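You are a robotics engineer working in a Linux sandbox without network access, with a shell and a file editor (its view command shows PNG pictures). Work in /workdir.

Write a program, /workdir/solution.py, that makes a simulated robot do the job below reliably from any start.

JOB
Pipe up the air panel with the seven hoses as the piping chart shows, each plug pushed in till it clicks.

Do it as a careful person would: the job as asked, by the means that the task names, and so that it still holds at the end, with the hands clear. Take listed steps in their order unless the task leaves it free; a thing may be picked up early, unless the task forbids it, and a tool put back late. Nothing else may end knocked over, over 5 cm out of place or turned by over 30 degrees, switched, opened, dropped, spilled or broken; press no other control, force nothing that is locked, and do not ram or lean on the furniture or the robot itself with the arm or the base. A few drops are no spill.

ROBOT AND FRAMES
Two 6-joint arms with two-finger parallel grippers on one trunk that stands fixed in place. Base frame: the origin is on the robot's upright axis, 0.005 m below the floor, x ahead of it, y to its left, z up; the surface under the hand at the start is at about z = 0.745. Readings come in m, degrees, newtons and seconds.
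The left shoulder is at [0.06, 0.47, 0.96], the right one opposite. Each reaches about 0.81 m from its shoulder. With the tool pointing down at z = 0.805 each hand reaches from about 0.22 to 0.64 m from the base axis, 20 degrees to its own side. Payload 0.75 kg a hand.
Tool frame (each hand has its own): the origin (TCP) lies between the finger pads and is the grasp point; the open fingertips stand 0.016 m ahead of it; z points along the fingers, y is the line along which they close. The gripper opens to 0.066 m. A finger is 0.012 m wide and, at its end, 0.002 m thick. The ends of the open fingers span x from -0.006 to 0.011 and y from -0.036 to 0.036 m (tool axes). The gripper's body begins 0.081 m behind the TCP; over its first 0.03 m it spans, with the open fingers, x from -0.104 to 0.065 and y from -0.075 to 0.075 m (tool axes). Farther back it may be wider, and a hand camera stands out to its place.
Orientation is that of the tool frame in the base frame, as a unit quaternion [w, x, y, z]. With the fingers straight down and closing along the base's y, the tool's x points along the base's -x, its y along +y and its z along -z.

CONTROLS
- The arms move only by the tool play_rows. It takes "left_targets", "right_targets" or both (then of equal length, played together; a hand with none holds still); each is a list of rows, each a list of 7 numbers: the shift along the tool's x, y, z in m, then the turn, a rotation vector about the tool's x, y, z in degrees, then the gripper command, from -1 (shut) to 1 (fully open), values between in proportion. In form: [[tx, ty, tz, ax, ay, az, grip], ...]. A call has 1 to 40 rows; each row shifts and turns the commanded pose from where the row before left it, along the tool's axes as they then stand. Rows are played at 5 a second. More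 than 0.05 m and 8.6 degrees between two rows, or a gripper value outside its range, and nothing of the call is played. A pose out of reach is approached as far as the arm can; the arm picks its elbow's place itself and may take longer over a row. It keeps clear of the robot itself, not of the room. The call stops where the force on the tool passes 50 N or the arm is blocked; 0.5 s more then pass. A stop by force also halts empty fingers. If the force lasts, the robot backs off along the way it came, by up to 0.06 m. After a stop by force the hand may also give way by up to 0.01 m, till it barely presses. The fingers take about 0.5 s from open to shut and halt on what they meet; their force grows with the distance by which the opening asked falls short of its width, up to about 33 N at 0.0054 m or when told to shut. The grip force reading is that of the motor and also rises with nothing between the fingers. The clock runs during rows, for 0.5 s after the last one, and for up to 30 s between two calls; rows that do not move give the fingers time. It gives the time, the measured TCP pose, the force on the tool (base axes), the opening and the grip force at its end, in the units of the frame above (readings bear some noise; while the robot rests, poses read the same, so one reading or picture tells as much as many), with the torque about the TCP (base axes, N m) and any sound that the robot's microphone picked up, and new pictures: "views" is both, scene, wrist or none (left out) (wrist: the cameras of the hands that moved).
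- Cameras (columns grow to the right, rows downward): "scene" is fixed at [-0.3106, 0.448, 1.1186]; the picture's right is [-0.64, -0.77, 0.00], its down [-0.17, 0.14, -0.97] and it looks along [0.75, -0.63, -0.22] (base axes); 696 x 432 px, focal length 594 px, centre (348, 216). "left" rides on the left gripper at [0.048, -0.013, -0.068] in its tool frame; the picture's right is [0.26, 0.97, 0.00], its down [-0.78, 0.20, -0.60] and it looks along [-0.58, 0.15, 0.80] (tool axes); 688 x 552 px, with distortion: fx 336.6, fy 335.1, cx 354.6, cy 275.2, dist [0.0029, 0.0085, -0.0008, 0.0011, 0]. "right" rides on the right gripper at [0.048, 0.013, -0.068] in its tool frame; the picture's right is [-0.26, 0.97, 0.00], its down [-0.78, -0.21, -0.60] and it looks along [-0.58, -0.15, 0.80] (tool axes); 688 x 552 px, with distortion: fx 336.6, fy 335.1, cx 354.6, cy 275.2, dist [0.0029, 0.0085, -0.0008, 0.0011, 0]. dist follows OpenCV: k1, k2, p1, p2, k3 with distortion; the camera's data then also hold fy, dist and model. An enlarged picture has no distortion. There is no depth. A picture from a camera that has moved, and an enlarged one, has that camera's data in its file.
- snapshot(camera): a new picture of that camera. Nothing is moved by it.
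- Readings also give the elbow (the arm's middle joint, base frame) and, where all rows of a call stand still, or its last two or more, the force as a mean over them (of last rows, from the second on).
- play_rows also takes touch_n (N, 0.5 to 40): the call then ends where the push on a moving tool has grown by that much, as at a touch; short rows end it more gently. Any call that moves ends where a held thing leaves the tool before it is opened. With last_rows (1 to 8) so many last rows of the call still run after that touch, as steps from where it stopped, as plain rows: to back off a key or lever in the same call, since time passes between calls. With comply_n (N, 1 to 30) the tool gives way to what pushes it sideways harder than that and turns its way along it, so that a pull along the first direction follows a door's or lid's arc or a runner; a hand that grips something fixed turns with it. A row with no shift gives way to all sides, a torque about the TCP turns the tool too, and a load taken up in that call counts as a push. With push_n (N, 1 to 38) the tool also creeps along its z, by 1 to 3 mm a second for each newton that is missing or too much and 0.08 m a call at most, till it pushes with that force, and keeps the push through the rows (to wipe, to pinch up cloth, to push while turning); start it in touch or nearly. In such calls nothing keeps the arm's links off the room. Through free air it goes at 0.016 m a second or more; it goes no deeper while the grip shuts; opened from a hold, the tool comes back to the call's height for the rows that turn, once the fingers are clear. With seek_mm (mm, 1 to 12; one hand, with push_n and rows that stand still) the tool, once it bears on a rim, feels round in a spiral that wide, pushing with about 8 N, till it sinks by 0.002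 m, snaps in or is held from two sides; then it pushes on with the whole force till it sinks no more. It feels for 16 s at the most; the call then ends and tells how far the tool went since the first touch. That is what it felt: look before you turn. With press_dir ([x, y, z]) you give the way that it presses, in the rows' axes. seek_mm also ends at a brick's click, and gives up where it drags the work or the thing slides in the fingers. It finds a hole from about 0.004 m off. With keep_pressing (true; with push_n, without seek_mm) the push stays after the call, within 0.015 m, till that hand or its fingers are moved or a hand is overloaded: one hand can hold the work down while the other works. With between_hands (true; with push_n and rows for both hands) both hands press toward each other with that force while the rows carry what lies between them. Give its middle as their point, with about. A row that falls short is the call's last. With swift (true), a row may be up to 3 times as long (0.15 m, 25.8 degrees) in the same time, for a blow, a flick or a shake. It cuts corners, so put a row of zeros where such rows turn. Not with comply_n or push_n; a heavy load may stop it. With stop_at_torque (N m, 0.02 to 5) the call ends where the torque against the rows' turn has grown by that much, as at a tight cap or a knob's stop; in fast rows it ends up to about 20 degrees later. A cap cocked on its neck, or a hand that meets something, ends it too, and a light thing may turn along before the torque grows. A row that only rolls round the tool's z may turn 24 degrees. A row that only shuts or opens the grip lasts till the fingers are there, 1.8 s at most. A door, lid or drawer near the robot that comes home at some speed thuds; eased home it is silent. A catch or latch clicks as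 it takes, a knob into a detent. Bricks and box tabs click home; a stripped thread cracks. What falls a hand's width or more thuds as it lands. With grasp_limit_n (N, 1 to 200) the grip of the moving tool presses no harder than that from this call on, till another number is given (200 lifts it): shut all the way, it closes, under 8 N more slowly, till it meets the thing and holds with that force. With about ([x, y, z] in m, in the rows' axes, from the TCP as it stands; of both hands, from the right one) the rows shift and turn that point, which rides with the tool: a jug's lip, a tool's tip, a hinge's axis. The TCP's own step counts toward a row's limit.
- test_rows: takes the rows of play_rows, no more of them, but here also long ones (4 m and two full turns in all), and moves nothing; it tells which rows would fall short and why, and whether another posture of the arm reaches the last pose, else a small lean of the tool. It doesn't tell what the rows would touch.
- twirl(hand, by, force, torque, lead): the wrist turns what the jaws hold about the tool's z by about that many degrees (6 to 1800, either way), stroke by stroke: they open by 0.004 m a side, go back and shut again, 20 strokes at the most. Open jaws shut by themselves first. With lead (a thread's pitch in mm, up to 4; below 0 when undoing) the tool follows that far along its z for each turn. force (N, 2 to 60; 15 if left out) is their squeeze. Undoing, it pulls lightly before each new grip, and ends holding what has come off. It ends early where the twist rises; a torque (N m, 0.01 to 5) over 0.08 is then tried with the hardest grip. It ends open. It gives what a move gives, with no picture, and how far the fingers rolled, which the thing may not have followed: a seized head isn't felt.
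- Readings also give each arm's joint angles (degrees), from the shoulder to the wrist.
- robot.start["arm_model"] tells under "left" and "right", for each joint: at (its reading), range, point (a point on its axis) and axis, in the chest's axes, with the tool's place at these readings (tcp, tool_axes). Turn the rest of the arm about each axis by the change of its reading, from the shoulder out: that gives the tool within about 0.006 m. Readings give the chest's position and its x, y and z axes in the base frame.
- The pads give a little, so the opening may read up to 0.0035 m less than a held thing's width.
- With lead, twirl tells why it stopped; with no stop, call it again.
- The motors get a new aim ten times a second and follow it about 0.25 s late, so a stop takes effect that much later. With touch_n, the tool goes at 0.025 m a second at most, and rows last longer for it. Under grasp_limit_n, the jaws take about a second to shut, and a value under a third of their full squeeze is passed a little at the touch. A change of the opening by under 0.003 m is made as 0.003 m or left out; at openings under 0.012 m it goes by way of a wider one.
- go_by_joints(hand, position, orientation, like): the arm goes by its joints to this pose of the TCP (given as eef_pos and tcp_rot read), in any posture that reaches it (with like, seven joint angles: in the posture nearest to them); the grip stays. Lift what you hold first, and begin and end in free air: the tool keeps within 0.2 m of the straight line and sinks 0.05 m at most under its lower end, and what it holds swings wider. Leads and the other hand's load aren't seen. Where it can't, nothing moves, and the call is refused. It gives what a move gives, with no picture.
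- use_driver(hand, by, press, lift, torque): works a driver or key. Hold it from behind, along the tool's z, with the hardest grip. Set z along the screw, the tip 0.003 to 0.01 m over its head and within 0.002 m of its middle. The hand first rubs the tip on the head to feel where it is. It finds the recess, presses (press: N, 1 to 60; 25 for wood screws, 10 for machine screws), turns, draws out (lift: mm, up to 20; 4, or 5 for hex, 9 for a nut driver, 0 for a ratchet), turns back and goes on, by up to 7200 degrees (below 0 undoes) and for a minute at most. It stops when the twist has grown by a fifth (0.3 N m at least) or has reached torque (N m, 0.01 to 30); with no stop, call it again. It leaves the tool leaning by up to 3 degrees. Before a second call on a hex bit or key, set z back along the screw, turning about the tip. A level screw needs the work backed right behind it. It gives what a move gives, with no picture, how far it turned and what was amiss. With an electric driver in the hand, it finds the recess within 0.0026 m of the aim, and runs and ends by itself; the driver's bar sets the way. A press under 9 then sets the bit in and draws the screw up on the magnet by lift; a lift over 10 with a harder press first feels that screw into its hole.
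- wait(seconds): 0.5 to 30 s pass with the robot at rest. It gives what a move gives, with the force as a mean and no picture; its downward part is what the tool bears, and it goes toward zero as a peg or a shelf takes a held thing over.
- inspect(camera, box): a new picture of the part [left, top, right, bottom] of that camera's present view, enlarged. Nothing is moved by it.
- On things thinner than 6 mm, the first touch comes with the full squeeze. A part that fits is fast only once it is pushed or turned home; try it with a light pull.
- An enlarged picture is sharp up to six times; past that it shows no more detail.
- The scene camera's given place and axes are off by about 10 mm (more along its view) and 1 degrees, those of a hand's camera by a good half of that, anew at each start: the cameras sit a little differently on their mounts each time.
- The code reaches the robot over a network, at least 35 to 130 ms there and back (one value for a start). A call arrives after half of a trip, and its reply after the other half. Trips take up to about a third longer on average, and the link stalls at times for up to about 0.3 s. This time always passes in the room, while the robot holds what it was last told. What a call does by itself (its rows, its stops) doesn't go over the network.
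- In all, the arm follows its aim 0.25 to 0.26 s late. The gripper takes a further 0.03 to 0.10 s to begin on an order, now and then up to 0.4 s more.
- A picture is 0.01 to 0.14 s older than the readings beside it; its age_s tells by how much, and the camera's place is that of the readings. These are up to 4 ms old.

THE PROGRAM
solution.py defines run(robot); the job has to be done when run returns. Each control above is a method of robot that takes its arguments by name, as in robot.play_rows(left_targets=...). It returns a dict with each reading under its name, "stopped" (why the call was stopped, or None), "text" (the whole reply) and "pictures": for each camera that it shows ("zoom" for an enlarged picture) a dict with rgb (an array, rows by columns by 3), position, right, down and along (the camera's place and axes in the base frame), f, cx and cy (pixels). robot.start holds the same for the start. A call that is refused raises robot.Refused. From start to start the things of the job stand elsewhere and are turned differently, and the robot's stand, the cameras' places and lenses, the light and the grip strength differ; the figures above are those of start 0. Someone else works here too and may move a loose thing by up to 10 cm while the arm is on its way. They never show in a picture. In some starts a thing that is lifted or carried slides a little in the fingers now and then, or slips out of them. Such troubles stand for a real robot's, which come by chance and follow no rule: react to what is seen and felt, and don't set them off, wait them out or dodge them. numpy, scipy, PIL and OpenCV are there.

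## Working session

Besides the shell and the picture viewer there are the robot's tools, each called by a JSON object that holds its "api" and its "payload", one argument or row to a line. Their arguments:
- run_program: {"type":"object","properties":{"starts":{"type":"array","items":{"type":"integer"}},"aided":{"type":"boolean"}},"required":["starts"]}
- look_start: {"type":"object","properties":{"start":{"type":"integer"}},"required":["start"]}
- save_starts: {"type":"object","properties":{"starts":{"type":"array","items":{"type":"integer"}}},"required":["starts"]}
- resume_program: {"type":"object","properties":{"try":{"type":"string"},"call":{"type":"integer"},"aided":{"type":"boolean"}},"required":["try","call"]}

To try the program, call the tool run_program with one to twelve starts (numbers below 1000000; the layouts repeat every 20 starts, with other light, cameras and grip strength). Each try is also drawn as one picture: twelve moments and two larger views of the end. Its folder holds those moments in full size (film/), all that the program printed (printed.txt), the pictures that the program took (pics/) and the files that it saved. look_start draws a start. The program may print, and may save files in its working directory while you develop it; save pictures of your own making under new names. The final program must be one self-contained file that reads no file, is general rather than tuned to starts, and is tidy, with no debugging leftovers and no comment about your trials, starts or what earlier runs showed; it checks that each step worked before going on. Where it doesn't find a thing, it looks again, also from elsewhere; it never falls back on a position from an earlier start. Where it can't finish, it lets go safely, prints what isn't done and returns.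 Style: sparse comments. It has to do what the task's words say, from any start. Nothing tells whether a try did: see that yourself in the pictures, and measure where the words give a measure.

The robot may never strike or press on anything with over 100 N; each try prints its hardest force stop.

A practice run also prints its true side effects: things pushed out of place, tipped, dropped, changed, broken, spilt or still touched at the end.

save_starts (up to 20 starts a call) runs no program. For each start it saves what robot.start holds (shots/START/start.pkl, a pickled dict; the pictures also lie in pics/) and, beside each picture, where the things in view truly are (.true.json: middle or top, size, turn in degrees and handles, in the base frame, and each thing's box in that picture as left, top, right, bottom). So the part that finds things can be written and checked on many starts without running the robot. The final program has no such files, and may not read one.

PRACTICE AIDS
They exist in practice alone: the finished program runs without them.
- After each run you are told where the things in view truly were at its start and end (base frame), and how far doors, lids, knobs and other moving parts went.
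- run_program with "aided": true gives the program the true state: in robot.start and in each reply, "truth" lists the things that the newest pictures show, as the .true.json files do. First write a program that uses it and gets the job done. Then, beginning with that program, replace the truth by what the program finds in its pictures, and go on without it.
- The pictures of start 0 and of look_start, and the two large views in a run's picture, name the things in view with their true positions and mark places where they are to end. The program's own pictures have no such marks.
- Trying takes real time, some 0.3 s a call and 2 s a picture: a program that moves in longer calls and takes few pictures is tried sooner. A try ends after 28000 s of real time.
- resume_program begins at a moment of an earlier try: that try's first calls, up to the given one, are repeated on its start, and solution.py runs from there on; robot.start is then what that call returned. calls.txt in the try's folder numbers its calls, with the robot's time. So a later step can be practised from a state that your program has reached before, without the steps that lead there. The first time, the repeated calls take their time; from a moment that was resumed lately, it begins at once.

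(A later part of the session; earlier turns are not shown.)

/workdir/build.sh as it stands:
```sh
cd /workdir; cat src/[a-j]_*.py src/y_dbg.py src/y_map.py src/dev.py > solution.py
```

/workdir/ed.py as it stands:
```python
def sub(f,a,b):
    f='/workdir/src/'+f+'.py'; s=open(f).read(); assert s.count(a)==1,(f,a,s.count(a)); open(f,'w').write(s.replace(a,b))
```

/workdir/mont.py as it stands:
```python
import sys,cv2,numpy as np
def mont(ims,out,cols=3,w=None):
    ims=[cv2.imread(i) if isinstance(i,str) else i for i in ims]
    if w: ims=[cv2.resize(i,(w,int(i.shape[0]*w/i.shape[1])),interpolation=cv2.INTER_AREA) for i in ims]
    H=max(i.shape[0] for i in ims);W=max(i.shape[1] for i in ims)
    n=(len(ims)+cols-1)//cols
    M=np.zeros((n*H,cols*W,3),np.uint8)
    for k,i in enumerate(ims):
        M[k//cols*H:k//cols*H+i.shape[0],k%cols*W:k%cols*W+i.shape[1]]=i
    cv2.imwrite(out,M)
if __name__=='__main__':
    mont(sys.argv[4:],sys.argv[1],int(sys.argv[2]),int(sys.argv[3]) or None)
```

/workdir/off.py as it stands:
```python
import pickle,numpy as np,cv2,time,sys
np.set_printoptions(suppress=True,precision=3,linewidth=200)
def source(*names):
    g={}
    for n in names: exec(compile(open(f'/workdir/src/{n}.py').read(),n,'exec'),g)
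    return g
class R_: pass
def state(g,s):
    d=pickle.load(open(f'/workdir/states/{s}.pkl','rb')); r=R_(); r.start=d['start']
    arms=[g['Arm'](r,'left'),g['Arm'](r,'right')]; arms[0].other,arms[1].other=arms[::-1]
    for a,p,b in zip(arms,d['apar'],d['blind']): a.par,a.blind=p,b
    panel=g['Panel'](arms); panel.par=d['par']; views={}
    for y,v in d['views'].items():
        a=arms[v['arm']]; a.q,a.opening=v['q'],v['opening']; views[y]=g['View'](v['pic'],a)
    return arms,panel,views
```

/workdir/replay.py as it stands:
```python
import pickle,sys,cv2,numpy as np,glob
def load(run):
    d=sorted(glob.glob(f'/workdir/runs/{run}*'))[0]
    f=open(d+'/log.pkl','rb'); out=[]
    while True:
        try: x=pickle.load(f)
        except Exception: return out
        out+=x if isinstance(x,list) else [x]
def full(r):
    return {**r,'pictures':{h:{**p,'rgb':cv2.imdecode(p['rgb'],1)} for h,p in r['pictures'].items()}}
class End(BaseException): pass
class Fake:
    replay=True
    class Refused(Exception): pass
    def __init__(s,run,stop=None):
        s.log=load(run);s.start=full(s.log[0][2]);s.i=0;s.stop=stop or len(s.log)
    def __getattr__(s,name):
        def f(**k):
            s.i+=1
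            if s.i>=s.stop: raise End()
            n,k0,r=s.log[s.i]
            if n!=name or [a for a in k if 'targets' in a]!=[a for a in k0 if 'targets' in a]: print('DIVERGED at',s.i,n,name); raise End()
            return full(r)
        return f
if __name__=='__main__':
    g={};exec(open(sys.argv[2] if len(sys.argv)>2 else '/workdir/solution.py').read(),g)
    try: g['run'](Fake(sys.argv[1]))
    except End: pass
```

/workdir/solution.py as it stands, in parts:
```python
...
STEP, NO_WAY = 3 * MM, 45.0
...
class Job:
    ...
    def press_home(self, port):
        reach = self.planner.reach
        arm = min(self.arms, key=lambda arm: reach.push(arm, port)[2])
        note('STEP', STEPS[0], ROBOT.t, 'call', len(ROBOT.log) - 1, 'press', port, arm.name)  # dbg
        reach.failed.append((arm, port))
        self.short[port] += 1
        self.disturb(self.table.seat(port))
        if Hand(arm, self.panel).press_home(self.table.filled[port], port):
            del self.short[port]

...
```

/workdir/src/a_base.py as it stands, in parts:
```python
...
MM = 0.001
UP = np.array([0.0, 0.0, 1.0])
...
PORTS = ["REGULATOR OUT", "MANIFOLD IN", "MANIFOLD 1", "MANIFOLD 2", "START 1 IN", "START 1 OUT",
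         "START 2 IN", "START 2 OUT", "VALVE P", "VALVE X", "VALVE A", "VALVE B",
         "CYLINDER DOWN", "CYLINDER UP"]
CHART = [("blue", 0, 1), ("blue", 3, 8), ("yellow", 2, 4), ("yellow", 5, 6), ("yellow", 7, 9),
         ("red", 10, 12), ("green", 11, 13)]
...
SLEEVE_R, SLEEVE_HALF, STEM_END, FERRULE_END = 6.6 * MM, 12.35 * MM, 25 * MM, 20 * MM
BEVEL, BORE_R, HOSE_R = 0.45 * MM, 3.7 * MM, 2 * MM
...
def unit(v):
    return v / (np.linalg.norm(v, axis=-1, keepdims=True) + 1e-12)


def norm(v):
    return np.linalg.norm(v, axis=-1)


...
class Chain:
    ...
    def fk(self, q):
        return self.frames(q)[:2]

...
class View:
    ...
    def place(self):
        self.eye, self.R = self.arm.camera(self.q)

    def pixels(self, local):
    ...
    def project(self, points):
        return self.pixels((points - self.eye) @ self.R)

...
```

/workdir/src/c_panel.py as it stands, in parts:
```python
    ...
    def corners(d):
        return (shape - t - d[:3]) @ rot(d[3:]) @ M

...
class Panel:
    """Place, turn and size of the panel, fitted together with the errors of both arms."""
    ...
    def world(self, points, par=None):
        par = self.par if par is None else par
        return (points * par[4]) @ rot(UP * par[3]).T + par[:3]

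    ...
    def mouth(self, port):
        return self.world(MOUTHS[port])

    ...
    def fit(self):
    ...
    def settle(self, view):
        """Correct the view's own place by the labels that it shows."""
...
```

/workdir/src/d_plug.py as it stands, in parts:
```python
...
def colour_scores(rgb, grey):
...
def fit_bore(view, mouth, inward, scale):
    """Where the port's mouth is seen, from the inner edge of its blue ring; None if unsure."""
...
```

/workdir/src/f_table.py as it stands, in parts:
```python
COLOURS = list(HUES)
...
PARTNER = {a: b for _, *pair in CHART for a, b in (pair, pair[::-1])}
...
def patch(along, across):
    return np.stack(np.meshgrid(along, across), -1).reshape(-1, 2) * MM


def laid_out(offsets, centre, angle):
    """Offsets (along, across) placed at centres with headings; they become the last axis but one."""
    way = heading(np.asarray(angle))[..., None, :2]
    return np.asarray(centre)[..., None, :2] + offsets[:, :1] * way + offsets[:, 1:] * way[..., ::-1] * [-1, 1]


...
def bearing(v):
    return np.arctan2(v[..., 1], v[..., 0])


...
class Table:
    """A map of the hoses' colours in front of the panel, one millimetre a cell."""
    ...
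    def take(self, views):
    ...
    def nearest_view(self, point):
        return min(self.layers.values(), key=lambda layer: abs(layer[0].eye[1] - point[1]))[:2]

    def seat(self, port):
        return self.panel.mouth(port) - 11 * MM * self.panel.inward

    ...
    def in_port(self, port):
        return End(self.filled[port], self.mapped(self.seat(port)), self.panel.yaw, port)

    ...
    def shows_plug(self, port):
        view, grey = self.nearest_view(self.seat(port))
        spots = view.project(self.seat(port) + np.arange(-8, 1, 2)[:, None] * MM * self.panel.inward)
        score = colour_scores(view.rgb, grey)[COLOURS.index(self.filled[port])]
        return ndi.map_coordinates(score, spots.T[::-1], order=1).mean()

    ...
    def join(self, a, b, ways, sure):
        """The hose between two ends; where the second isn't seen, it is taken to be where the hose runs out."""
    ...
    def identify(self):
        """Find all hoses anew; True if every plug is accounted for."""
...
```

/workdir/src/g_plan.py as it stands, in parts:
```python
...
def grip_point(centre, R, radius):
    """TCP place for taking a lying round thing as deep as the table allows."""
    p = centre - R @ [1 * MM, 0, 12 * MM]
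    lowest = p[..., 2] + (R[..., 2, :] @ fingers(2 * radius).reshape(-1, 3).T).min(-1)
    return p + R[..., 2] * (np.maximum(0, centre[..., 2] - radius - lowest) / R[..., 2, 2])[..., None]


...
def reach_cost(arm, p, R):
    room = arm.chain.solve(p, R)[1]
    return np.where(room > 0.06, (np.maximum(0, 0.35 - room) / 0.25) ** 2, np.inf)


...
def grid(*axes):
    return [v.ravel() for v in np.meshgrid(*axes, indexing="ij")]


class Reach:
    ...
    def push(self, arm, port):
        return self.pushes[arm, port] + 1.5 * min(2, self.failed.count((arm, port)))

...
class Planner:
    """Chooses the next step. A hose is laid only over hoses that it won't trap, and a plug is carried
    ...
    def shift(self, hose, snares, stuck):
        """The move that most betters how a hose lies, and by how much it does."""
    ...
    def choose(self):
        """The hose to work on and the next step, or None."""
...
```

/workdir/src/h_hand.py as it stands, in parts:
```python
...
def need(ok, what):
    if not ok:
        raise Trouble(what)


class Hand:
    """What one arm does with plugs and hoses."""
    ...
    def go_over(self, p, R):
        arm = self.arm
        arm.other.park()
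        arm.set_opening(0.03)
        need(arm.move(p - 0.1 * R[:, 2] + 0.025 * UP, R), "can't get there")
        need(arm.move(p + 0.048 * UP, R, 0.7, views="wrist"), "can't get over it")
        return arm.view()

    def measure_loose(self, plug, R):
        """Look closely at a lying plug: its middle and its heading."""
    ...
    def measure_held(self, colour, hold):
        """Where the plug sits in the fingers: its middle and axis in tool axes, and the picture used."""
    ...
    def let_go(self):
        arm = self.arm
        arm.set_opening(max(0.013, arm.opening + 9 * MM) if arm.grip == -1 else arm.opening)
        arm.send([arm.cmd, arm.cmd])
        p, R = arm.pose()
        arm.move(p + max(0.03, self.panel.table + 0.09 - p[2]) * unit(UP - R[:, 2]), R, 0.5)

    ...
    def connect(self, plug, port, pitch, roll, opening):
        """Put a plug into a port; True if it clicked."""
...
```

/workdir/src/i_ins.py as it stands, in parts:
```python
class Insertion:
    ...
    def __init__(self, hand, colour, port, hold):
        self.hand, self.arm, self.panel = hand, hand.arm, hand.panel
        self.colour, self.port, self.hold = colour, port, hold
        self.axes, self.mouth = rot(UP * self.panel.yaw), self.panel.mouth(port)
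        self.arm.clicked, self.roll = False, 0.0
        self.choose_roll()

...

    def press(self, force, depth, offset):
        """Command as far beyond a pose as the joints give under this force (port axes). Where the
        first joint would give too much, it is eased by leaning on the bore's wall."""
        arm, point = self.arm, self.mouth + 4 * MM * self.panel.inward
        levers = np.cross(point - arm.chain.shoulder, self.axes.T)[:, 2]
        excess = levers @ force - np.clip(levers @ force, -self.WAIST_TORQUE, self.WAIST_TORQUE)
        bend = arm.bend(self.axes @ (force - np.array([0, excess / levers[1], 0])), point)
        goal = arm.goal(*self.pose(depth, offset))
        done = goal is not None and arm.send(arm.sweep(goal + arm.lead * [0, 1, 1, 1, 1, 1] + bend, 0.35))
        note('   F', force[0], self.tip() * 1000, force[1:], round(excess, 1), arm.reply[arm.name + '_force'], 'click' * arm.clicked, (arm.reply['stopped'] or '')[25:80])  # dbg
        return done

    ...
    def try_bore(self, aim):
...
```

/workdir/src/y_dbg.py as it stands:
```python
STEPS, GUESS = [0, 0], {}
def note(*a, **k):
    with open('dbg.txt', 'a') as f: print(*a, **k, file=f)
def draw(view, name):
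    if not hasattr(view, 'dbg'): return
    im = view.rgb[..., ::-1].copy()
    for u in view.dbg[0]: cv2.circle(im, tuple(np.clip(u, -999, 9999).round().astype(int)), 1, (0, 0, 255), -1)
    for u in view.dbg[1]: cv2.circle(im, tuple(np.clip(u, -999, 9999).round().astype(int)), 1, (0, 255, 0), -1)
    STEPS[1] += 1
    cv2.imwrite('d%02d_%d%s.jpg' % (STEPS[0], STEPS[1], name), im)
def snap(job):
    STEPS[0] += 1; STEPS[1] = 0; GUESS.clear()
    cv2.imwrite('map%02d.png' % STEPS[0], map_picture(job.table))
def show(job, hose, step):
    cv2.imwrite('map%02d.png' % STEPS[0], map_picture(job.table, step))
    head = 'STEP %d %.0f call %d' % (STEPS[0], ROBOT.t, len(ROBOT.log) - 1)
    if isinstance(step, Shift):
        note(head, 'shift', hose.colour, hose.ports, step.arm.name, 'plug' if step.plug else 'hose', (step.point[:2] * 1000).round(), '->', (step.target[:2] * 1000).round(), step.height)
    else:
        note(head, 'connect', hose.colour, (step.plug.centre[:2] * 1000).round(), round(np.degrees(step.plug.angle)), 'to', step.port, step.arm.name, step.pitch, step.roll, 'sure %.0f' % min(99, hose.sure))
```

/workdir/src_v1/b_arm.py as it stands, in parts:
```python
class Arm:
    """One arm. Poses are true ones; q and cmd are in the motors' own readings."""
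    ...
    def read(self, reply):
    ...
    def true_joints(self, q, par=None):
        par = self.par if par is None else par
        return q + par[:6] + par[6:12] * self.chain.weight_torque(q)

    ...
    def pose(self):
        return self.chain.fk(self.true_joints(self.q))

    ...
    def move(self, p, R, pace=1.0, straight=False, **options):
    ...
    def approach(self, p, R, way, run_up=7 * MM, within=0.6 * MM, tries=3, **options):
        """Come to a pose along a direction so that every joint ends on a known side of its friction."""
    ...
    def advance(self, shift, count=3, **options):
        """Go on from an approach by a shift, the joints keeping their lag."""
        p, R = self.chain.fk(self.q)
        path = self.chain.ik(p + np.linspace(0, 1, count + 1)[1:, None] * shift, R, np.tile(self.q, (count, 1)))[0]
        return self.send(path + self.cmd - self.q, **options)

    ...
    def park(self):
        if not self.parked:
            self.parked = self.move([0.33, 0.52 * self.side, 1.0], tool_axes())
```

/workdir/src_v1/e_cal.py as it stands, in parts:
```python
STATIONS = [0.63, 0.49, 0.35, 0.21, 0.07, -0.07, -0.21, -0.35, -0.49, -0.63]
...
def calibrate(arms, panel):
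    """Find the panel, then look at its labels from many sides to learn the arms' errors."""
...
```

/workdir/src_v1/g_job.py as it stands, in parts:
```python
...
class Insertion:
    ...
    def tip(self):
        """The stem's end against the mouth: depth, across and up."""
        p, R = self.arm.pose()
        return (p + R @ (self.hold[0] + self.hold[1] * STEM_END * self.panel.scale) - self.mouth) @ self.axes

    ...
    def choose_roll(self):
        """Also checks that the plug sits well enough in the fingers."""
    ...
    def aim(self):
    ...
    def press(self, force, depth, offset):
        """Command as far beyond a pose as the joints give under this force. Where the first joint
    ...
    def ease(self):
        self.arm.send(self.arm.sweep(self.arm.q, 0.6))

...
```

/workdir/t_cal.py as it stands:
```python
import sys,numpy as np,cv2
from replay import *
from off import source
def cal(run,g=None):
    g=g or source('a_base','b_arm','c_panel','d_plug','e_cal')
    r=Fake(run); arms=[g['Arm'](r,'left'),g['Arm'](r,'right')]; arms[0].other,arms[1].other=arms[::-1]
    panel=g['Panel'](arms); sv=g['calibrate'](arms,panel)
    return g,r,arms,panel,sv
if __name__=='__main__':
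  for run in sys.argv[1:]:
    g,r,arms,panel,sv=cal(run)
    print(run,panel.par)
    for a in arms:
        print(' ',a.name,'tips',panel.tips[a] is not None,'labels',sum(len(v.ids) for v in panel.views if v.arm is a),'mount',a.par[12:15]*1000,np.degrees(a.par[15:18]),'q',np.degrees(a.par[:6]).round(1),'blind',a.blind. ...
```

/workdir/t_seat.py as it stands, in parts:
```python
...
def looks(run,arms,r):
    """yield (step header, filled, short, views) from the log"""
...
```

View /tmp/m.png

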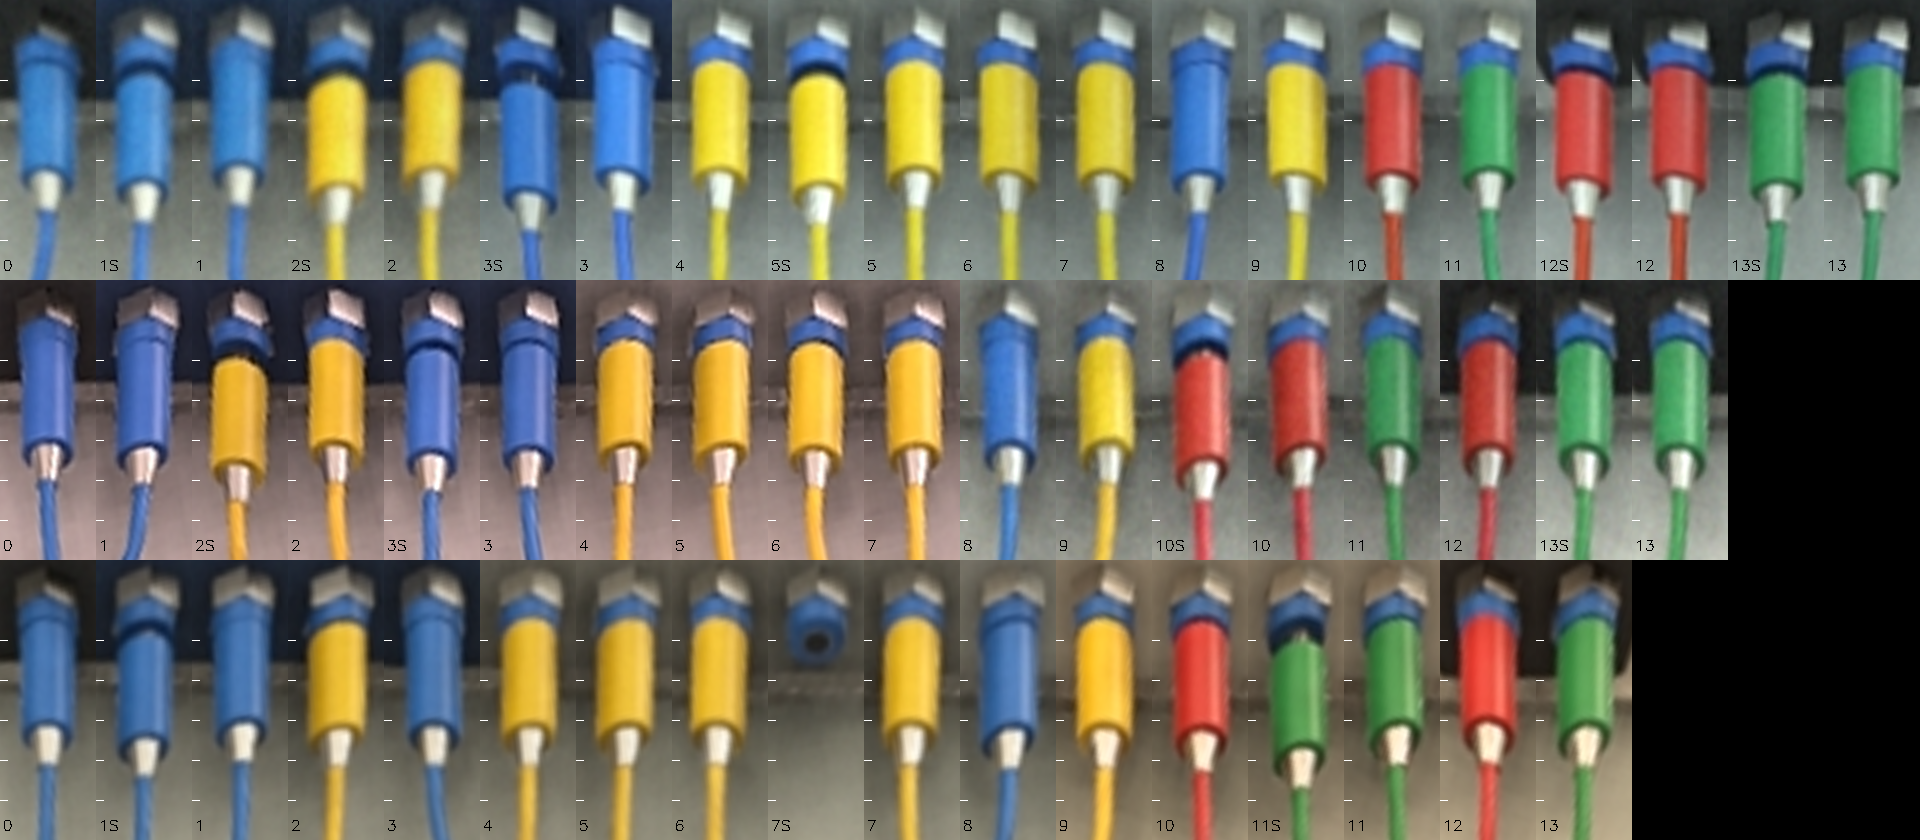

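```bash
cd /workdir && cat > t_seat3.py <<'E'
from t_seat import *
for run in sys.argv[1:]:
    g,r,arms,panel,sv=cal(run); globals().update({k:g[k] for k in ('MM','rot','UP','ndi')})
    res={}
    for n,filled,short,vs in looks(run,arms,r):
        for v in vs: panel.settle(v)
        for port,c in filled.items():
            m=panel.mouth(port); v=min(vs,key=lambda v:abs(v.eye[1]-m[1]))
            if abs(v.eye[1]-m[1])>.075: continue
            out=np.arange(17,33,.2)*MM
            pale=ndi.map_coordinates(v.rgb.min(2).astype(float),v.project(m-out[:,None]*panel.inward).T[::-1],order=1)
            e=out[ndi.gaussian_filter1d(pale,5,order=1).argmax()]
            res.setdefault((port,port in short),[]).append(e*1e3/panel.scale)
    print(run,' '.join('%d%s:%.1f-%.1f'%(p,'SHORT'*sh,min(x),max(x)) for (p,sh),x in sorted(res.items())))
E
(python t_seat3.py 020_start6 020_start5 020_start1 020_start9 & python t_seat3.py 020_start8 020_start3 020_start11 020_start4; wait)
```

```text
020_start8 0:21.2-21.2 1:21.4-22.0 2:21.6-21.8 2SHORT:26.6-26.6 3:22.8-23.0 3SHORT:23.8-23.8 4:21.6-22.4 5:22.0-22.4 6:22.6-23.0 7:22.2-22.6 8:21.8-22.0 9:21.8-22.0 10:22.8-22.8 10SHORT:25.8-25.8 11:21.4-22.0 12:22.0-22.6 13:22.8-23.0 13SHORT:23.0-23.0
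020_start3 0:21.2-21.8 1:20.0-20.0 2:20.6-21.2 3:21.6-22.0 4:21.4-21.6 5:22.3-22.5 6:23.1-23.5 7:21.6-22.1 8:22.0-22.7 9:21.8-22.1 10:22.1-22.3 11:21.2-21.8 12:21.6-21.8 13:21.4-21.8
020_start11 0:21.9-22.6 1:20.5-21.3 2:21.5-21.5 3:21.7-22.4 4:21.1-21.5 5:23.0-23.0 6:21.5-22.4 7:21.9-22.6 8:21.3-22.2 9:21.1-21.7 10:22.6-22.8 11:21.1-21.1 12:20.7-21.3 13:20.5-21.1
020_start4 0:20.3-21.3 1:22.1-22.8 2:21.7-21.9 3:20.9-21.5 4:21.3-21.3 5:21.5-21.9 6:21.9-23.2 7:22.6-22.6 9:21.7-22.1 10:21.5-21.7 11:21.3-21.9 12:21.7-21.7 13:22.6-23.0
020_start6 0:21.6-22.4 1:21.2-21.2 1SHORT:25.1-25.1 2:22.0-22.4 2SHORT:26.1-26.1 3:22.4-22.8 3SHORT:27.4-27.4 4:22.0-22.6 5:22.2-22.4 5SHORT:25.9-25.9 6:22.8-23.3 7:22.6-23.2 8:22.6-23.2 9:23.2-23.3 10:22.6-23.3 11:22.4-22.6 12:23.5-23.7 12SHORT:24.5-24.5 13:22.6-23.0 13SHORT:25.5-25.5
020_start5 0:20.6-21.8 1:20.8-21.0 1SHORT:24.7-24.7 2:22.1-22.9 3:20.8-21.6 4:21.2-22.3 5:21.2-22.3 6:21.2-22.3 7:21.6-21.8 7SHORT:20.4-26.7 8:22.1-22.7 9:21.8-22.5 10:22.1-22.9 11:22.1-22.1 11SHORT:27.7-27.7 12:20.4-20.8 13:21.0-22.1
020_start1 0:20.9-21.9 1:21.1-21.3 2:21.3-21.9 3:21.3-22.1 4:21.7-22.2 5:21.5-22.4 6:21.7-22.1 7:21.7-22.4 8:22.4-23.2 9:22.1-22.1 10:21.1-21.9 11:21.5-21.7 12:21.1-22.1 13:20.3-21.3
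020_start9 0:21.7-21.9 1:22.5-22.7 2:21.9-22.3 3:22.3-23.2 4:22.5-22.9 5:22.3-22.7 6:22.1-22.9 7:22.5-22.9 8:21.5-21.9 9:21.9-22.3 10:22.7-22.7 11:21.1-22.5 12:21.9-21.9 13SHORT:26.2-26.8
```

```bash
cd /workdir && cp -r src src_v2 && python - <<'E'
from ed import sub
# fingertips
sub('c_panel','''    arm.blind = ndi.binary_dilation((dark > 0) & np.isin(dark, dark[-3]), iterations=5)
''','''    dark = (dark > 0) & (np.bincount(dark.ravel())[dark] > 0.02 * dark.size)
    arm.blind = ndi.binary_dilation(dark, iterations=5)
    to_edge = ndi.distance_transform_edt(dark) + ndi.distance_transform_edt(~dark)
''')
sub('c_panel','''    d = np.zeros(6)
    for reach in (24, 12, 5, 3):
''','''    shifts = np.transpose(grid(*[np.arange(-22, 23, 2) * MM] * 3))
    samples = (shape[k, a] + part * (shape[k, b] - shape[k, a]))[::2]
    gaps = [sample(to_edge, view.pixels((point - t - shifts) @ M)) for point in samples]
    d = np.r_[shifts[np.sum(np.square(gaps), axis=0).argmin()], np.zeros(3)]
    for reach in (12, 5, 3):
''')
sub('c_panel','''if np.median(np.abs(fit.fun)) < 1.5 else None''','''if np.percentile(np.abs(fit.fun), 85) < 2.5 else None''')
sub('c_panel','''    local = corners(d)[:, :2].reshape(-1, 3)
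''','''    local = corners(d)[:, :2].reshape(-1, 3)
    note('  tips', arm.name, d[:3] * 1000, np.percentile(np.abs(fit.fun), [50, 85, 100]))  # dbg
''')
sub('g_plan','''def grid(*axes):
    return [v.ravel() for v in np.meshgrid(*axes, indexing="ij")]


''','')
sub('a_base','''def tool_axes(''','''def grid(*axes):
    return [v.ravel() for v in np.meshgrid(*axes, indexing="ij")]


def sample(image, uv):
    return ndi.map_coordinates(image, [uv[..., 1], uv[..., 0]], order=1, mode="nearest")


def tool_axes(''')
sub('c_panel','''ndi.map_coordinates(field, [at[..., 1], at[..., 0]], order=1, mode="nearest")''','sample(field, at)')
sub('d_plug','''    inner, outer = (ndi.map_coordinates(field, np.moveaxis(rim + shifts + side * normals, -1, 0)[::-1], order=1,
                                        mode="nearest") for side in (-0.4 * per_mm, 0.4 * per_mm))
''','''    inner, outer = (sample(field, rim + shifts + side * normals) for side in (-0.4 * per_mm, 0.4 * per_mm))
''')
sub('f_table','''        return ndi.map_coordinates(score, spots.T[::-1], order=1).mean()
''','''        return sample(score, spots).mean() > 0.2

    def stands_out(self, port):
        """Whether the plug's bright ferrule begins farther from the port than that of a seated one."""
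        view, out = self.nearest_view(self.seat(port))[0], np.arange(17, 34, 0.2) * MM * self.panel.scale
        pale = sample(np.float32(view.rgb.min(2)), view.project(self.panel.mouth(port) - out[:, None] * self.panel.inward))
        return out[ndi.gaussian_filter1d(pale, 5, order=1).argmax()] > 2 * SLEEVE_HALF * self.panel.scale
''')
E
sed -i 's/^    g={}$/    g={"note":print}/' off.py; python t_cal.py 020_start9 020_start5 020_start8 020_start1 020_start3 020_start4 020_start6 020_start10 020_start11 016_start0 | grep -v '^0' | cut -c1-130
```

```text
  tips right [-1.693 -6.486  3.915] [0.144 0.271 0.649]
  tips left [-0.381 -0.633  0.104] [0.123 0.294 1.184]
  left tips True labels 78 mount [-5.761 -1.814 -0.318] [-0.331 -0.24  -0.225] q [-0.7 -1.5 -0.6  1.2 -1.1 -2.4] blind 0.286
  right tips True labels 29 mount [-1.359 -5.939  4.048] [-0.092 -0.06   0.07 ] q [-0.8 -0.5 -1.8  2.2 -0.2  0.6] blind 0.237
  tips right [-0.453 -0.158  1.536] [0.068 0.175 3.553]
  tips left [ 0.31  -0.316  0.316] [0.079 0.156 0.712]
  left tips True labels 79 mount [-8.97   2.701 12.636] [ 0.07  -0.579 -0.185] q [-0.9 -0.1 -1.3  2.1 -0.3  3.8] blind 0.251
  right tips True labels 57 mount [ 4.019  0.224 -3.541] [-0.171  0.481 -1.201] q [ 0.3  0.7 -3.8 -0.8 -0.3 -0.1] blind 0.259
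  tips right [-0.359 -0.56  -2.275] [0.1   0.249 0.643]
  tips left [0.691 0.296 1.338] [0.138 0.292 0.453]
  left tips True labels 73 mount [ -2.137  -2.202 -11.475] [0.149 0.167 0.012] q [ 0.7 -0.1 -1.5 -0.4 -0.9 -1.2] blind 0.296
  right tips True labels 51 mount [ 0.989 10.889 -4.342] [ 0.488 -0.46  -0.207] q [-1.4 -0.4 -1.9  1.9  2.1  0.5] blind 0.292
  tips right [-2.336  1.372  4.699] [0.108 0.23  2.331]
  tips left [ 0.421 -0.841 -1.883] [0.147 0.274 1.522]
  left tips True labels 80 mount [-4.866  0.827 -0.59 ] [-0.538 -0.36  -0.51 ] q [ 0.  -0.4 -1.4 -0.2  1.4 -0.5] blind 0.275
  right tips True labels 35 mount [-0.616  1.087 -1.427] [ 0.254 -0.016 -0.167] q [-0.4 -0.  -1.9  0.7  1.5 -0.8] blind 0.263
  tips right [-0.355  0.775  0.613] [0.091 0.221 1.568]
  tips left [ 1.96 -0.1   1.53] [0.104 0.196 2.179]
  left tips True labels 52 mount [ 3.59  -0.445  0.188] [ 0.126 -0.185  0.136] q [ 0.6  2.  -3.4 -1.3 -1.8  1.2] blind 0.263
  right tips True labels 68 mount [-6.553  0.406  2.024] [ 0.442 -0.12  -0.246] q [-1.1 -0.3 -0.7  2.1 -2.3  0.3] blind 0.269
  tips right [-0.535  1.243 -1.759] [0.139 0.26  2.353]
  tips left [ 0.284 -2.046 -0.68 ] [0.1   0.187 4.108]
  left tips True labels 69 mount [ 0.97   4.604 -2.959] [ 0.114 -0.51   0.519] q [-0.3  0.5 -1.3  0.7  2.1 -1.8] blind 0.27
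  right tips True labels 51 mount [-1.988 -1.846  4.208] [ 0.465 -0.152  0.607] q [ 1.3  0.  -1.  -3.3  0.7 -1.7] blind 0.244
  tips right [-0.19   0.636 -0.62 ] [0.094 0.269 0.665]
  tips left [ 1.212 -0.199  0.521] [0.119 0.208 1.26 ]
  left tips True labels 40 mount [ 0.223  2.542 -2.272] [-0.634 -0.162 -0.606] q [ 1.4  0.7 -1.7 -3.5 -1.9 -0.1] blind 0.26
  right tips True labels 70 mount [ 7.103 -0.813 -7.064] [ 0.687 -0.637 -0.247] q [-0.2 -0.3  0.3  0.3 -0.5 -2.2] blind 0.268
  tips right [-0.177  1.076 -1.209] [0.113 0.211 2.555]
  tips left [ 0.803 -1.834  2.62 ] [0.128 0.298 1.043]
  left tips True labels 36 mount [  0.733  -5.695 -14.401] [ 0.177  0.712 -0.203] q [-0.1  1.4 -2.3  0.6  0.2  0.9] blind 0.313
  right tips True labels 76 mount [-3.328  0.619  1.311] [ 0.241 -0.036  0.915] q [ 0.5  0.3 -1.1 -1.6 -0.5  0.3] blind 0.257
  tips right [-0.803  0.607 -1.173] [0.094 0.271 0.909]
  tips left [1.221 0.047 1.944] [0.112 0.22  0.571]
  left tips True labels 54 mount [-1.208  4.676  7.531] [ 0.18  -0.183 -0.23 ] q [ 0.1  0.6 -1.9 -0.   0.6  1.4] blind 0.248
  right tips True labels 71 mount [0.176 3.067 5.452] [-0.247 -0.32   0.4  ] q [ 0.6 -0.1 -1.3 -1.3  1.1  0.3] blind 0.256
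  tips right [-0.17   1.139 -0.765] [0.098 0.267 2.928]
  tips left [ 0.989 -1.372  3.233] [0.082 0.191 2.115]
  left tips True labels 50 mount [-8.824 -2.674  7.432] [-0.025  0.55   0.276] q [ 0.2  0.8 -3.1  1.6 -1.5 -1.1] blind 0.279
  right tips True labels 70 mount [ 2.625  0.695 -2.452] [0.406 0.046 0.66 ] q [-1.4 -1.2  0.1  1.5  2.1 -3.4] blind 0.254
```

```bash
cd /workdir && cat > t_loc.py <<'E'
from t_cal import *
import re
V=lambda s:np.array(s.split(),float)
for run in sys.argv[1:]:
    g=source('a_base','b_arm','c_panel','d_plug','e_cal'); g['note']=lambda *a,**k:0
    g,r,arms,panel,sv=cal(run,g); A=g['rot'](g['UP']*panel.yaw)
    out=[]
    for st in open(f'runs/{run}/dbg.txt').read().split('STEP ')[1:]:
        m=re.search(r'bore \[(.*?)\]',st); p=re.search(r'to (\d+) (\w)',st)
        if not m: continue
        port=int(p[1]); arm=arms[p[2]=='r']; mouth=panel.mouth(port); b=V(m[1])
        tgt=panel.world(g['LABELS'][port].mean(0))-.02*panel.inward
        vs=[v for v in panel.views if v.arm is arm and v.eye[2]<.93][5:]
        v=min(vs,key=lambda v:np.linalg.norm(arm.chain.fk(arm.true_joints(v.q))[0][1]-tgt[1]))
        v.place(); e0,R0=v.eye,v.R; ok=panel.settle(v)
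        d=(e0+R0@v.R.T@(mouth-v.eye)-mouth)@A*1e3; v.place()
        f=re.search(r'F 7 \[(.*?)\]',st); f11=re.search(r'F 11 \[(.*?)\]',st)
        out.append((port,'%d%s bore %+.1f,%+.1f cal %+.1f,%+.1f (x%+.1f z%+.1f) F7 %.1f'%(port,p[2],.6*b[0]+.8*b[2],b[1],.6*d[0]+.8*d[2],d[1],d[0],d[2],V(f[1])[0])))
    print(run); print(*[o[1] for o in sorted(out)][::2],sep='\n')
E
python t_loc.py 020_start5 020_start6 020_start3 020_start11
```

```text
020_start5
0l bore +1.7,+0.6 cal +0.3,+1.0 (x-0.0 z+0.4) F7 6.1
2l bore +1.3,-0.9 cal +0.1,-0.0 (x-0.2 z+0.2) F7 5.9
4l bore +0.9,-1.1 cal +0.4,-0.6 (x+0.0 z+0.4) F7 4.7
6l bore +0.6,-1.1 cal +0.0,-0.1 (x-0.0 z+0.1) F7 6.1
7r bore +0.6,+0.4 cal -0.3,-0.7 (x-0.1 z-0.3) F7 3.9
9r bore +1.4,+1.5 cal -0.2,-0.7 (x-0.0 z-0.2) F7 6.0
11r bore +1.7,+1.5 cal +0.1,+0.5 (x-0.0 z+0.2) F7 6.0
13r bore +2.3,+1.1 cal +0.7,+0.0 (x+0.5 z+0.4) F7 7.2Traceback (most recent call last):
  File "/workdir/t_loc.py", line 14, in <module>
    v=min(vs,key=lambda v:np.linalg.norm(arm.chain.fk(arm.true_joints(v.q))[0][1]-tgt[1]))
ValueError: min() iterable argument is empty
```

```bash
cd /workdir && python - <<'E'
from ed import sub
sub('b_arm','[0.006] * 3, [0.012] * 3, 0.3]','[0.007] * 3, [0.012] * 3, 0.3]')
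sub('b_arm','''within=0.6 * MM, tries=3, **options):
        """Come to a pose along a direction so that every joint ends on a known side of its friction."""
        goal, back = self.goal(p, R), self.goal(p - way * run_up, R)
        if goal is None or back is None:
            return np.inf
''','''within=0.6 * MM, **options):
        """Come to a pose along a direction so that every joint ends on a known side of its friction."""
        goal, back = self.goal(p, R), self.goal(p - way * run_up, R)
        if goal is None or back is None:
            return False
''')
sub('b_arm','for _ in range(tries):','for n in range(7):')
sub('b_arm','''learn=1.0, **options):
                return np.inf
            miss = self.pose()[0] - p
            error = max(norm(miss - way * (miss @ way)), abs(miss @ way) / 2)
            if error < within:
                break
        return error
''','''learn=0.65, **options):
                return False
            miss = self.pose()[0] - p
            if max(norm(miss - way * (miss @ way)), abs(miss @ way) / 2) < within + n * 0.3 * MM:
                return True
        return False
''')
sub('b_arm','''    def look(self):
        self.reply = self.robot.wait(seconds=0.5)
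        picture = self.robot.snapshot(camera=self.name)
        self.read({**self.reply, "pictures": picture["pictures"]})
        return self.view()

''','')
sub('g_plan','''        return np.where(hits.any(-1), np.inf, reach_cost(arm, p, R))
''','''        at_trunk = np.minimum(norm(p[..., :2]), norm((p - 0.1 * R[..., 2])[..., :2])) < 0.265
        return np.where(hits.any(-1) | at_trunk, np.inf, reach_cost(arm, p, R))
''')
sub('h_hand','''    def close(self, least, most):
''','''    def measure_hose(self, colour, point, R):
        """Look closely at a hose: where its middle lies across its run."""
        view = self.go_over(grip_point(point, R, HOSE_R), R)
        along, across = np.linspace(-4, 4, 9), np.arange(-9, 9.1, 0.5)
        spots = laid_out(patch(along, across), point, bearing(R[:, 1]) + np.pi / 2)
        spots = np.c_[spots, np.full(len(spots), point[2])].reshape(len(across), -1, 3)
        score = colour_scores(view.rgb, np.percentile(view.rgb, 75, axis=(0, 1)))[COLOURS.index(colour)]
        profile = ndi.gaussian_filter1d(sample(score, view.project(spots)).mean(1), 3) * (1 - (across / 16) ** 2)
        note('  hose', across[profile.argmax()], profile.max().round(2), end=' ')  # dbg
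        need(profile.max() > 0.15, "the hose isn't where it was")
        return spots[profile.argmax()].mean(0)

    def close(self, least, most):
''')
sub('h_hand','''        need(arm.approach(p + 0.012 * UP, R, -UP, within=1 * MM) < 3 * MM, "can't come down on it")
        need(arm.advance(p - arm.pose()[0] - UP * (0.5 if radius > HOSE_R else 2.5) * MM), "something is in the way")
        note('  down', (arm.pose()[0] - p) * 1000, end=' ')  # dbg
        self.close(2 * radius - 4.5 * MM, 2 * radius + 1.5 * MM)
''','''        need(arm.approach(p + 0.012 * UP, R, -UP, within=1.3 * MM), "can't come down on it")
        beyond = (0.5 if radius > HOSE_R else 2.5) * MM
        for _ in range(2):
            need(arm.advance(p - arm.pose()[0] - beyond * UP), "something is in the way")
            note('  down', (arm.pose()[0] - p) * 1000, end=' ')  # dbg
            if arm.pose()[0][2] - p[2] < 1 * MM - 0.4 * beyond:
                break
        self.close(max(1 * MM, 2 * radius - 4.5 * MM), 2 * radius + 1.5 * MM)
''')
sub('h_hand','''    def shift(self, move):
        """Take a hose or its plug to another place on the table."""
        point = move.point
        if move.plug:
            point = point + self.measure_loose(move.plug, move.R)[0] - move.plug.centre
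        else:
            self.go_over(grip_point(point, move.R, move.radius), move.R)
''','''    def shift(self, colour, move):
        """Take a hose or its plug to another place on the table."""
        if move.plug:
            point = move.point + self.measure_loose(move.plug, move.R)[0] - move.plug.centre
        else:
            point = self.measure_hose(colour, move.point, move.R)
''')
sub('h_hand','panel.inward, 5 * MM) < 2.5 * MM, ','panel.inward, 5 * MM, 0.9 * MM), ')
sub('i_ins','''    AIMS = np.array([(0, 0.5), (0, 1.6), (1.6, 1), (-1.6, 1), (0, -1), (0, 3.2)]) * MM''','''    AIMS = np.array([(0, 0.5), (0, 1), (0, -1), (1.6, 0.7), (-1.6, 0.7), (0, 2.6)]) * MM''')
sub('i_ins','''    def aim(self):
        arm, inward = self.arm, self.panel.inward
        need(arm.approach(*self.pose(-9 * MM), inward, within=2 * MM, views="wrist") < 6 * MM, "can't get before the port")
        self.hold, view = self.hand.measure_held(self.colour, self.hold)
        seen = fit_bore(view, self.panel.mouth(self.port), inward, self.panel.scale)
        note('  roll', self.roll, 'bore', None if seen is None else (seen - self.panel.mouth(self.port)) @ self.axes * 1000); draw(view, 'b')  # dbg
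        if seen is not None:
            self.mouth = seen
        self.choose_roll()
''','''    def aim(self):
        """Measure plug and bore in one picture, stepping aside if a finger hides the bore."""
        arm, inward = self.arm, self.panel.inward
        for aside in (0, 4 * MM * arm.side):
            need(arm.approach(*self.pose(-9 * MM, (-aside, 0)), inward, within=2.5 * MM, views="wrist"),
                 "can't get before the port")
            self.hold, view = self.hand.measure_held(self.colour, self.hold)
            seen = fit_bore(view, self.mouth, inward, self.panel.scale)
            note('  roll', self.roll, 'bore', None if seen is None else (seen - self.panel.mouth(self.port)) @ self.axes * 1000); draw(view, 'b')  # dbg
            if seen is not None:
                self.mouth = seen
                break
        self.choose_roll()
        return unit(self.mouth - view.eye)
''')
sub('i_ins','''self.panel.inward, 6 * MM, tries=4) < 3 * MM, "can't line''','''self.panel.inward, 6 * MM), "can't line''')
sub('i_ins','''        need(self.press([7, 0, 1], touch[0] + 1 * MM, touch[1:]), "stopped at the port")
        return self.tip()[0] > 3.4 * MM and norm(self.tip()[1:]) < 4 * MM
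''','''        depths = [touch[0]]
        for force in (7, 11, 13):
            need(self.press([force, 0, 1], depths[-1] + 1 * MM, touch[1:]), "stopped at the port")
            depths.append(self.tip()[0])
            if depths[-1] < 2.3 * MM or norm(self.tip()[1:]) > 3.4 * MM:
                break
            if depths[-1] > min(5.3 * MM, depths[1] + 1.1 * MM):
                return True
        return arm.clicked
''')
sub('i_ins','''        for k, aim in enumerate(self.AIMS):
            if k % 2 == 0:
                self.aim()
            if self.try_bore(aim):
                return
            self.ease()
''','''        for aim in self.AIMS:
            sight = self.aim()
            if self.try_bore(aim):
                return
            # The touch on the ring tells how far along the line of sight the mouth lies.
            if norm(self.tip()[1:]) < 3 * MM:
                self.mouth = self.mouth + sight * np.clip(self.tip()[0] - 1.3 * MM, -2 * MM, 2 * MM)
            self.ease()
''')
sub('i_ins','''            depth = self.tip()[0]
            if self.arm.clicked or depth > 0.018 or not self.press([force, *wiggle], min(depth + 2 * MM, 0.014), offset):
                break
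''','''            tip = self.tip()
            slid = tip[0] > 0.0175 or norm(tip[1:] - offset) > 3.5 * MM
            if self.arm.clicked or slid or not self.press([force, *wiggle], min(tip[0] + 2 * MM, 0.014), offset):
                break
''')
sub('f_table','''        for station, view in views.items():
''','''        for station, view in views.items():
            self.panel.settle(view)
''')
E
cat > src/j_job.py <<'E'


class Job:
    def __init__(self, arms, panel, survey):
        self.arms, self.panel, self.table = arms, panel, Table(panel)
        self.table.take(survey)
        self.planner, self.stale = Planner(arms, self.table), set()
        self.clicked, self.presses = set(), []
        self.disturb(panel.mouth(0), panel.mouth(13), by=0.08)
        self.stale -= set(survey)

    def disturb(self, *points, by=0.02):
        """Mark the stretch of table round these points to be looked at again."""
        y = np.concatenate([np.atleast_2d(p)[:, 1] for p in points])
        self.stale |= {station for station in STATIONS if y.min() - by - 0.085 < station < y.max() + by + 0.085}

    def look(self, everywhere=False, x=LOOKOUTS[0]):
        table = self.table
        if everywhere:
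            self.disturb(self.panel.mouth(0), self.panel.mouth(13), by=0.16)
        table.take(overlook(self.arms, self.stale, x))
        self.stale = set()
        for port in [port for port in table.filled if not table.shows_plug(port)]:
            note('GONE', port)  # dbg
            del table.filled[port]
            self.clicked.discard(port)
        if not table.identify() and not everywhere:
            self.look(True)

    def seated(self, port):
        return port in self.clicked and not self.table.stands_out(port)

    def press_home(self, port):
        reach = self.planner.reach
        arm = min(self.arms, key=lambda arm: reach.push(arm, port)[2])
        note('STEP', STEPS[0], ROBOT.t, 'call', ROBOT.n, 'press', port, arm.name, 'AGAIN' * (port in self.clicked))  # dbg
        reach.failed.append((arm, port))
        self.presses.append(port)
        self.disturb(self.table.seat(port))
        if Hand(arm, self.panel).press_home(self.table.filled[port], port):
            self.clicked.add(port)

    def do(self, hose, step):
        hand, tried = Hand(step.arm, self.panel), self.planner.tried
        show(self, hose, step)  # dbg
        if isinstance(step, Shift):
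            self.disturb(hose.line, step.target)
            tried.append(step.point)
            hand.shift(hose.colour, step)
            return
        self.disturb(hose.line, self.table.seat(step.port))
        tried.append(step.plug.centre)
        if hand.connect(*step[1:]):
            self.clicked.add(step.port)
        self.table.filled[step.port] = hose.colour
        step.plug.centre = self.table.in_port(step.port).centre
        del tried[-1], tried[:2]

    def clear_hands(self):
        for arm in self.arms:
            place = arm.pose()[0]
            if place[2] < self.panel.table + 0.12:
                self.disturb(place, by=0.1)
                Hand(arm, self.panel).let_go()

    def run(self):
        idle = 0
        for _ in range(90):
            self.look(idle or len(self.table.filled) == len(PORTS), LOOKOUTS[idle])
            snap(self)  # dbg
            if all(self.seated(port) for port in PARTNER):
                return
            short = [port for port in self.table.filled if not self.seated(port) and self.presses.count(port) < 5]
            choice = None if short else self.planner.choose()
            idle = 0 if short or choice else idle + 1
            try:
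                if short:
                    self.press_home(short[0])
                elif choice:
                    self.do(*choice)
                elif idle == len(LOOKOUTS):
                    return
            except Trouble as trouble:
                print(f"Trying again: {trouble}")
                note('TROUBLE', trouble, [(a.reply['stopped'] or '')[25:90] for a in self.arms])  # dbg
                self.clear_hands()


def main(robot):
    arms = [Arm(robot, "left"), Arm(robot, "right")]
    arms[0].other, arms[1].other = arms[::-1]
    panel, job = Panel(arms), None
    survey = calibrate(arms, panel)
    note('panel', panel.par * [1000, 1000, 1000, 57.3, 100])  # dbg
    if survey:
        job = Job(arms, panel, survey)
        job.run()
    for arm in arms:
        arm.park()
    for colour, a, b in CHART:
        if not (job and job.seated(a) and job.seated(b)):
            print(f"Not done: the {colour} hose from {PORTS[a]} to {PORTS[b]}")
E
cat > src/dev.py <<'E'


import pickle, traceback, time
np.set_printoptions(suppress=True, linewidth=220, precision=2)


class Logged:
    def __init__(s, robot):
        s._r = robot; s.start = robot.start; s.Refused = robot.Refused; s.t = 0; s.n = 0; s.put('start', {}, robot.start)

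    def put(s, name, k, r):
        if type(s._r).__name__ == 'Fake': return
        r = {**r, 'pictures': {h: {**p, 'rgb': cv2.imencode('.png', p['rgb'], [cv2.IMWRITE_PNG_COMPRESSION, 1])[1]} for h, p in r.get('pictures', {}).items()}}
        with open('log.pkl', 'ab') as f: pickle.dump((name, k, r), f)

    def __getattr__(s, name):
        def f(**k):
            r = getattr(s._r, name)(**k)
            s.put(name, k, r); s.n += 1
            s.t = r.get('time_s', s.t)
            return r
        return f


def run(robot):
    global ROBOT
    ROBOT = robot = Logged(robot)
    t = time.time()
    try:
        main(robot)
    except Exception:
        print(traceback.format_exc())
    import resource
    note('END real', round(time.time() - t), 'MB', resource.getrusage(0).ru_maxrss // 1000)
E
python - <<'E'
from ed import sub
sub('e_cal','''

def overlook(arms, stations, x=0.385):''','''LOOKOUTS = [0.385, 0.42, 0.35]


def overlook(arms, stations, x):''')
sub('e_cal','for x in (0.385, 0.42, 0.35):','for x in LOOKOUTS:')
E
head -8 src/e_cal.py; python mont.py /tmp/m.png 3 500 runs/020_start8/d14_4b.jpg runs/020_start8/d19_4b.jpg runs/020_start9/d20_4b.jpg
```

```text
STATIONS = [0.63, 0.49, 0.35, 0.21, 0.07, -0.07, -0.21, -0.35, -0.49, -0.63]
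LOOKOUTS = [0.385, 0.42, 0.35]


def overlook(arms, stations, x):
    """Pictures of the table from over these values of y."""
```

View /tmp/m.png

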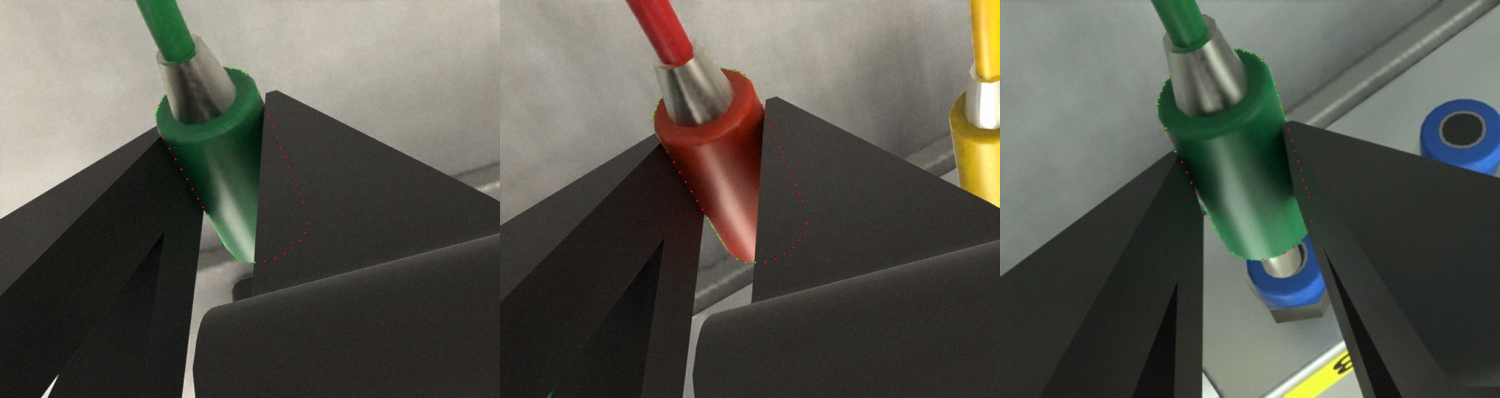

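```bash
cd /workdir && python - <<'E'
from ed import sub
s=open('src/i_ins.py').read(); a=s.index('    def aim(self):'); b=s.index('    def press(self')
sub('i_ins',s[a:b],'''    def aim(self):
        """Measure plug and bore in one picture; gives the line of sight to the bore.
        If a finger hides the bore, the next look is from farther aside."""
        arm, inward = self.arm, self.panel.inward
        need(arm.approach(*self.pose(-9 * MM, (self.aside, 0)), inward, within=2.5 * MM, views="wrist"),
             "can't get before the port")
        self.hold, view = self.hand.measure_held(self.colour, self.hold)
        seen = fit_bore(view, self.mouth, inward, self.panel.scale)
        note('  roll', self.roll, 'bore', None if seen is None else (seen - self.panel.mouth(self.port)) @ self.axes * 1000); draw(view, 'b')  # dbg
        if seen is None:
            self.aside = -10 * MM * arm.side - self.aside
        else:
            self.mouth = seen
        self.choose_roll()
        return unit(self.mouth - view.eye)

''')
sub('i_ins','self.arm.clicked, self.roll = False, 0.0','self.arm.clicked, self.roll, self.aside = False, 0.0, 0.0')
sub('y_dbg','len(ROBOT.log) - 1','ROBOT.n')
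E
cat > sm.sh <<'E'
for d in runs/$1_start*; do f=$d/dbg.txt; echo "${d#runs/}: shifts $(grep -c '^STEP.*shift' $f) connects $(grep -c '^STEP.*connect' $f) press $(grep -c '^STEP.*press' $f) clicks $(grep -c click $f) pecks $(grep -c peck $f) $(grep -h END $f)"; grep -E '^(STEP|TROUBLE|GONE)' $f | sed -E 's/ +/ /g; s/\[ /[/g; s/STEP //; s/ sure 99//; s/ [0-9.]+ call / c/' | awk '/AGAIN/{print "   "$0} /^(TROUBLE|GONE)/{print "   "p" => "$0} {p=$0}' | sed "s/\['', ''\]//" | cut -c1-170; done
E
sh build.sh && python -m pyflakes solution.py 2>/dev/null; cd /tmp/rp && timeout 200 python /workdir/replay.py 020_start10 2>&1 | tail -3; cd /workdir; rm -rf runs/0{0,1}*/pics
```

```text
  File "<string>", line 349, in view
KeyError: 'left'
```

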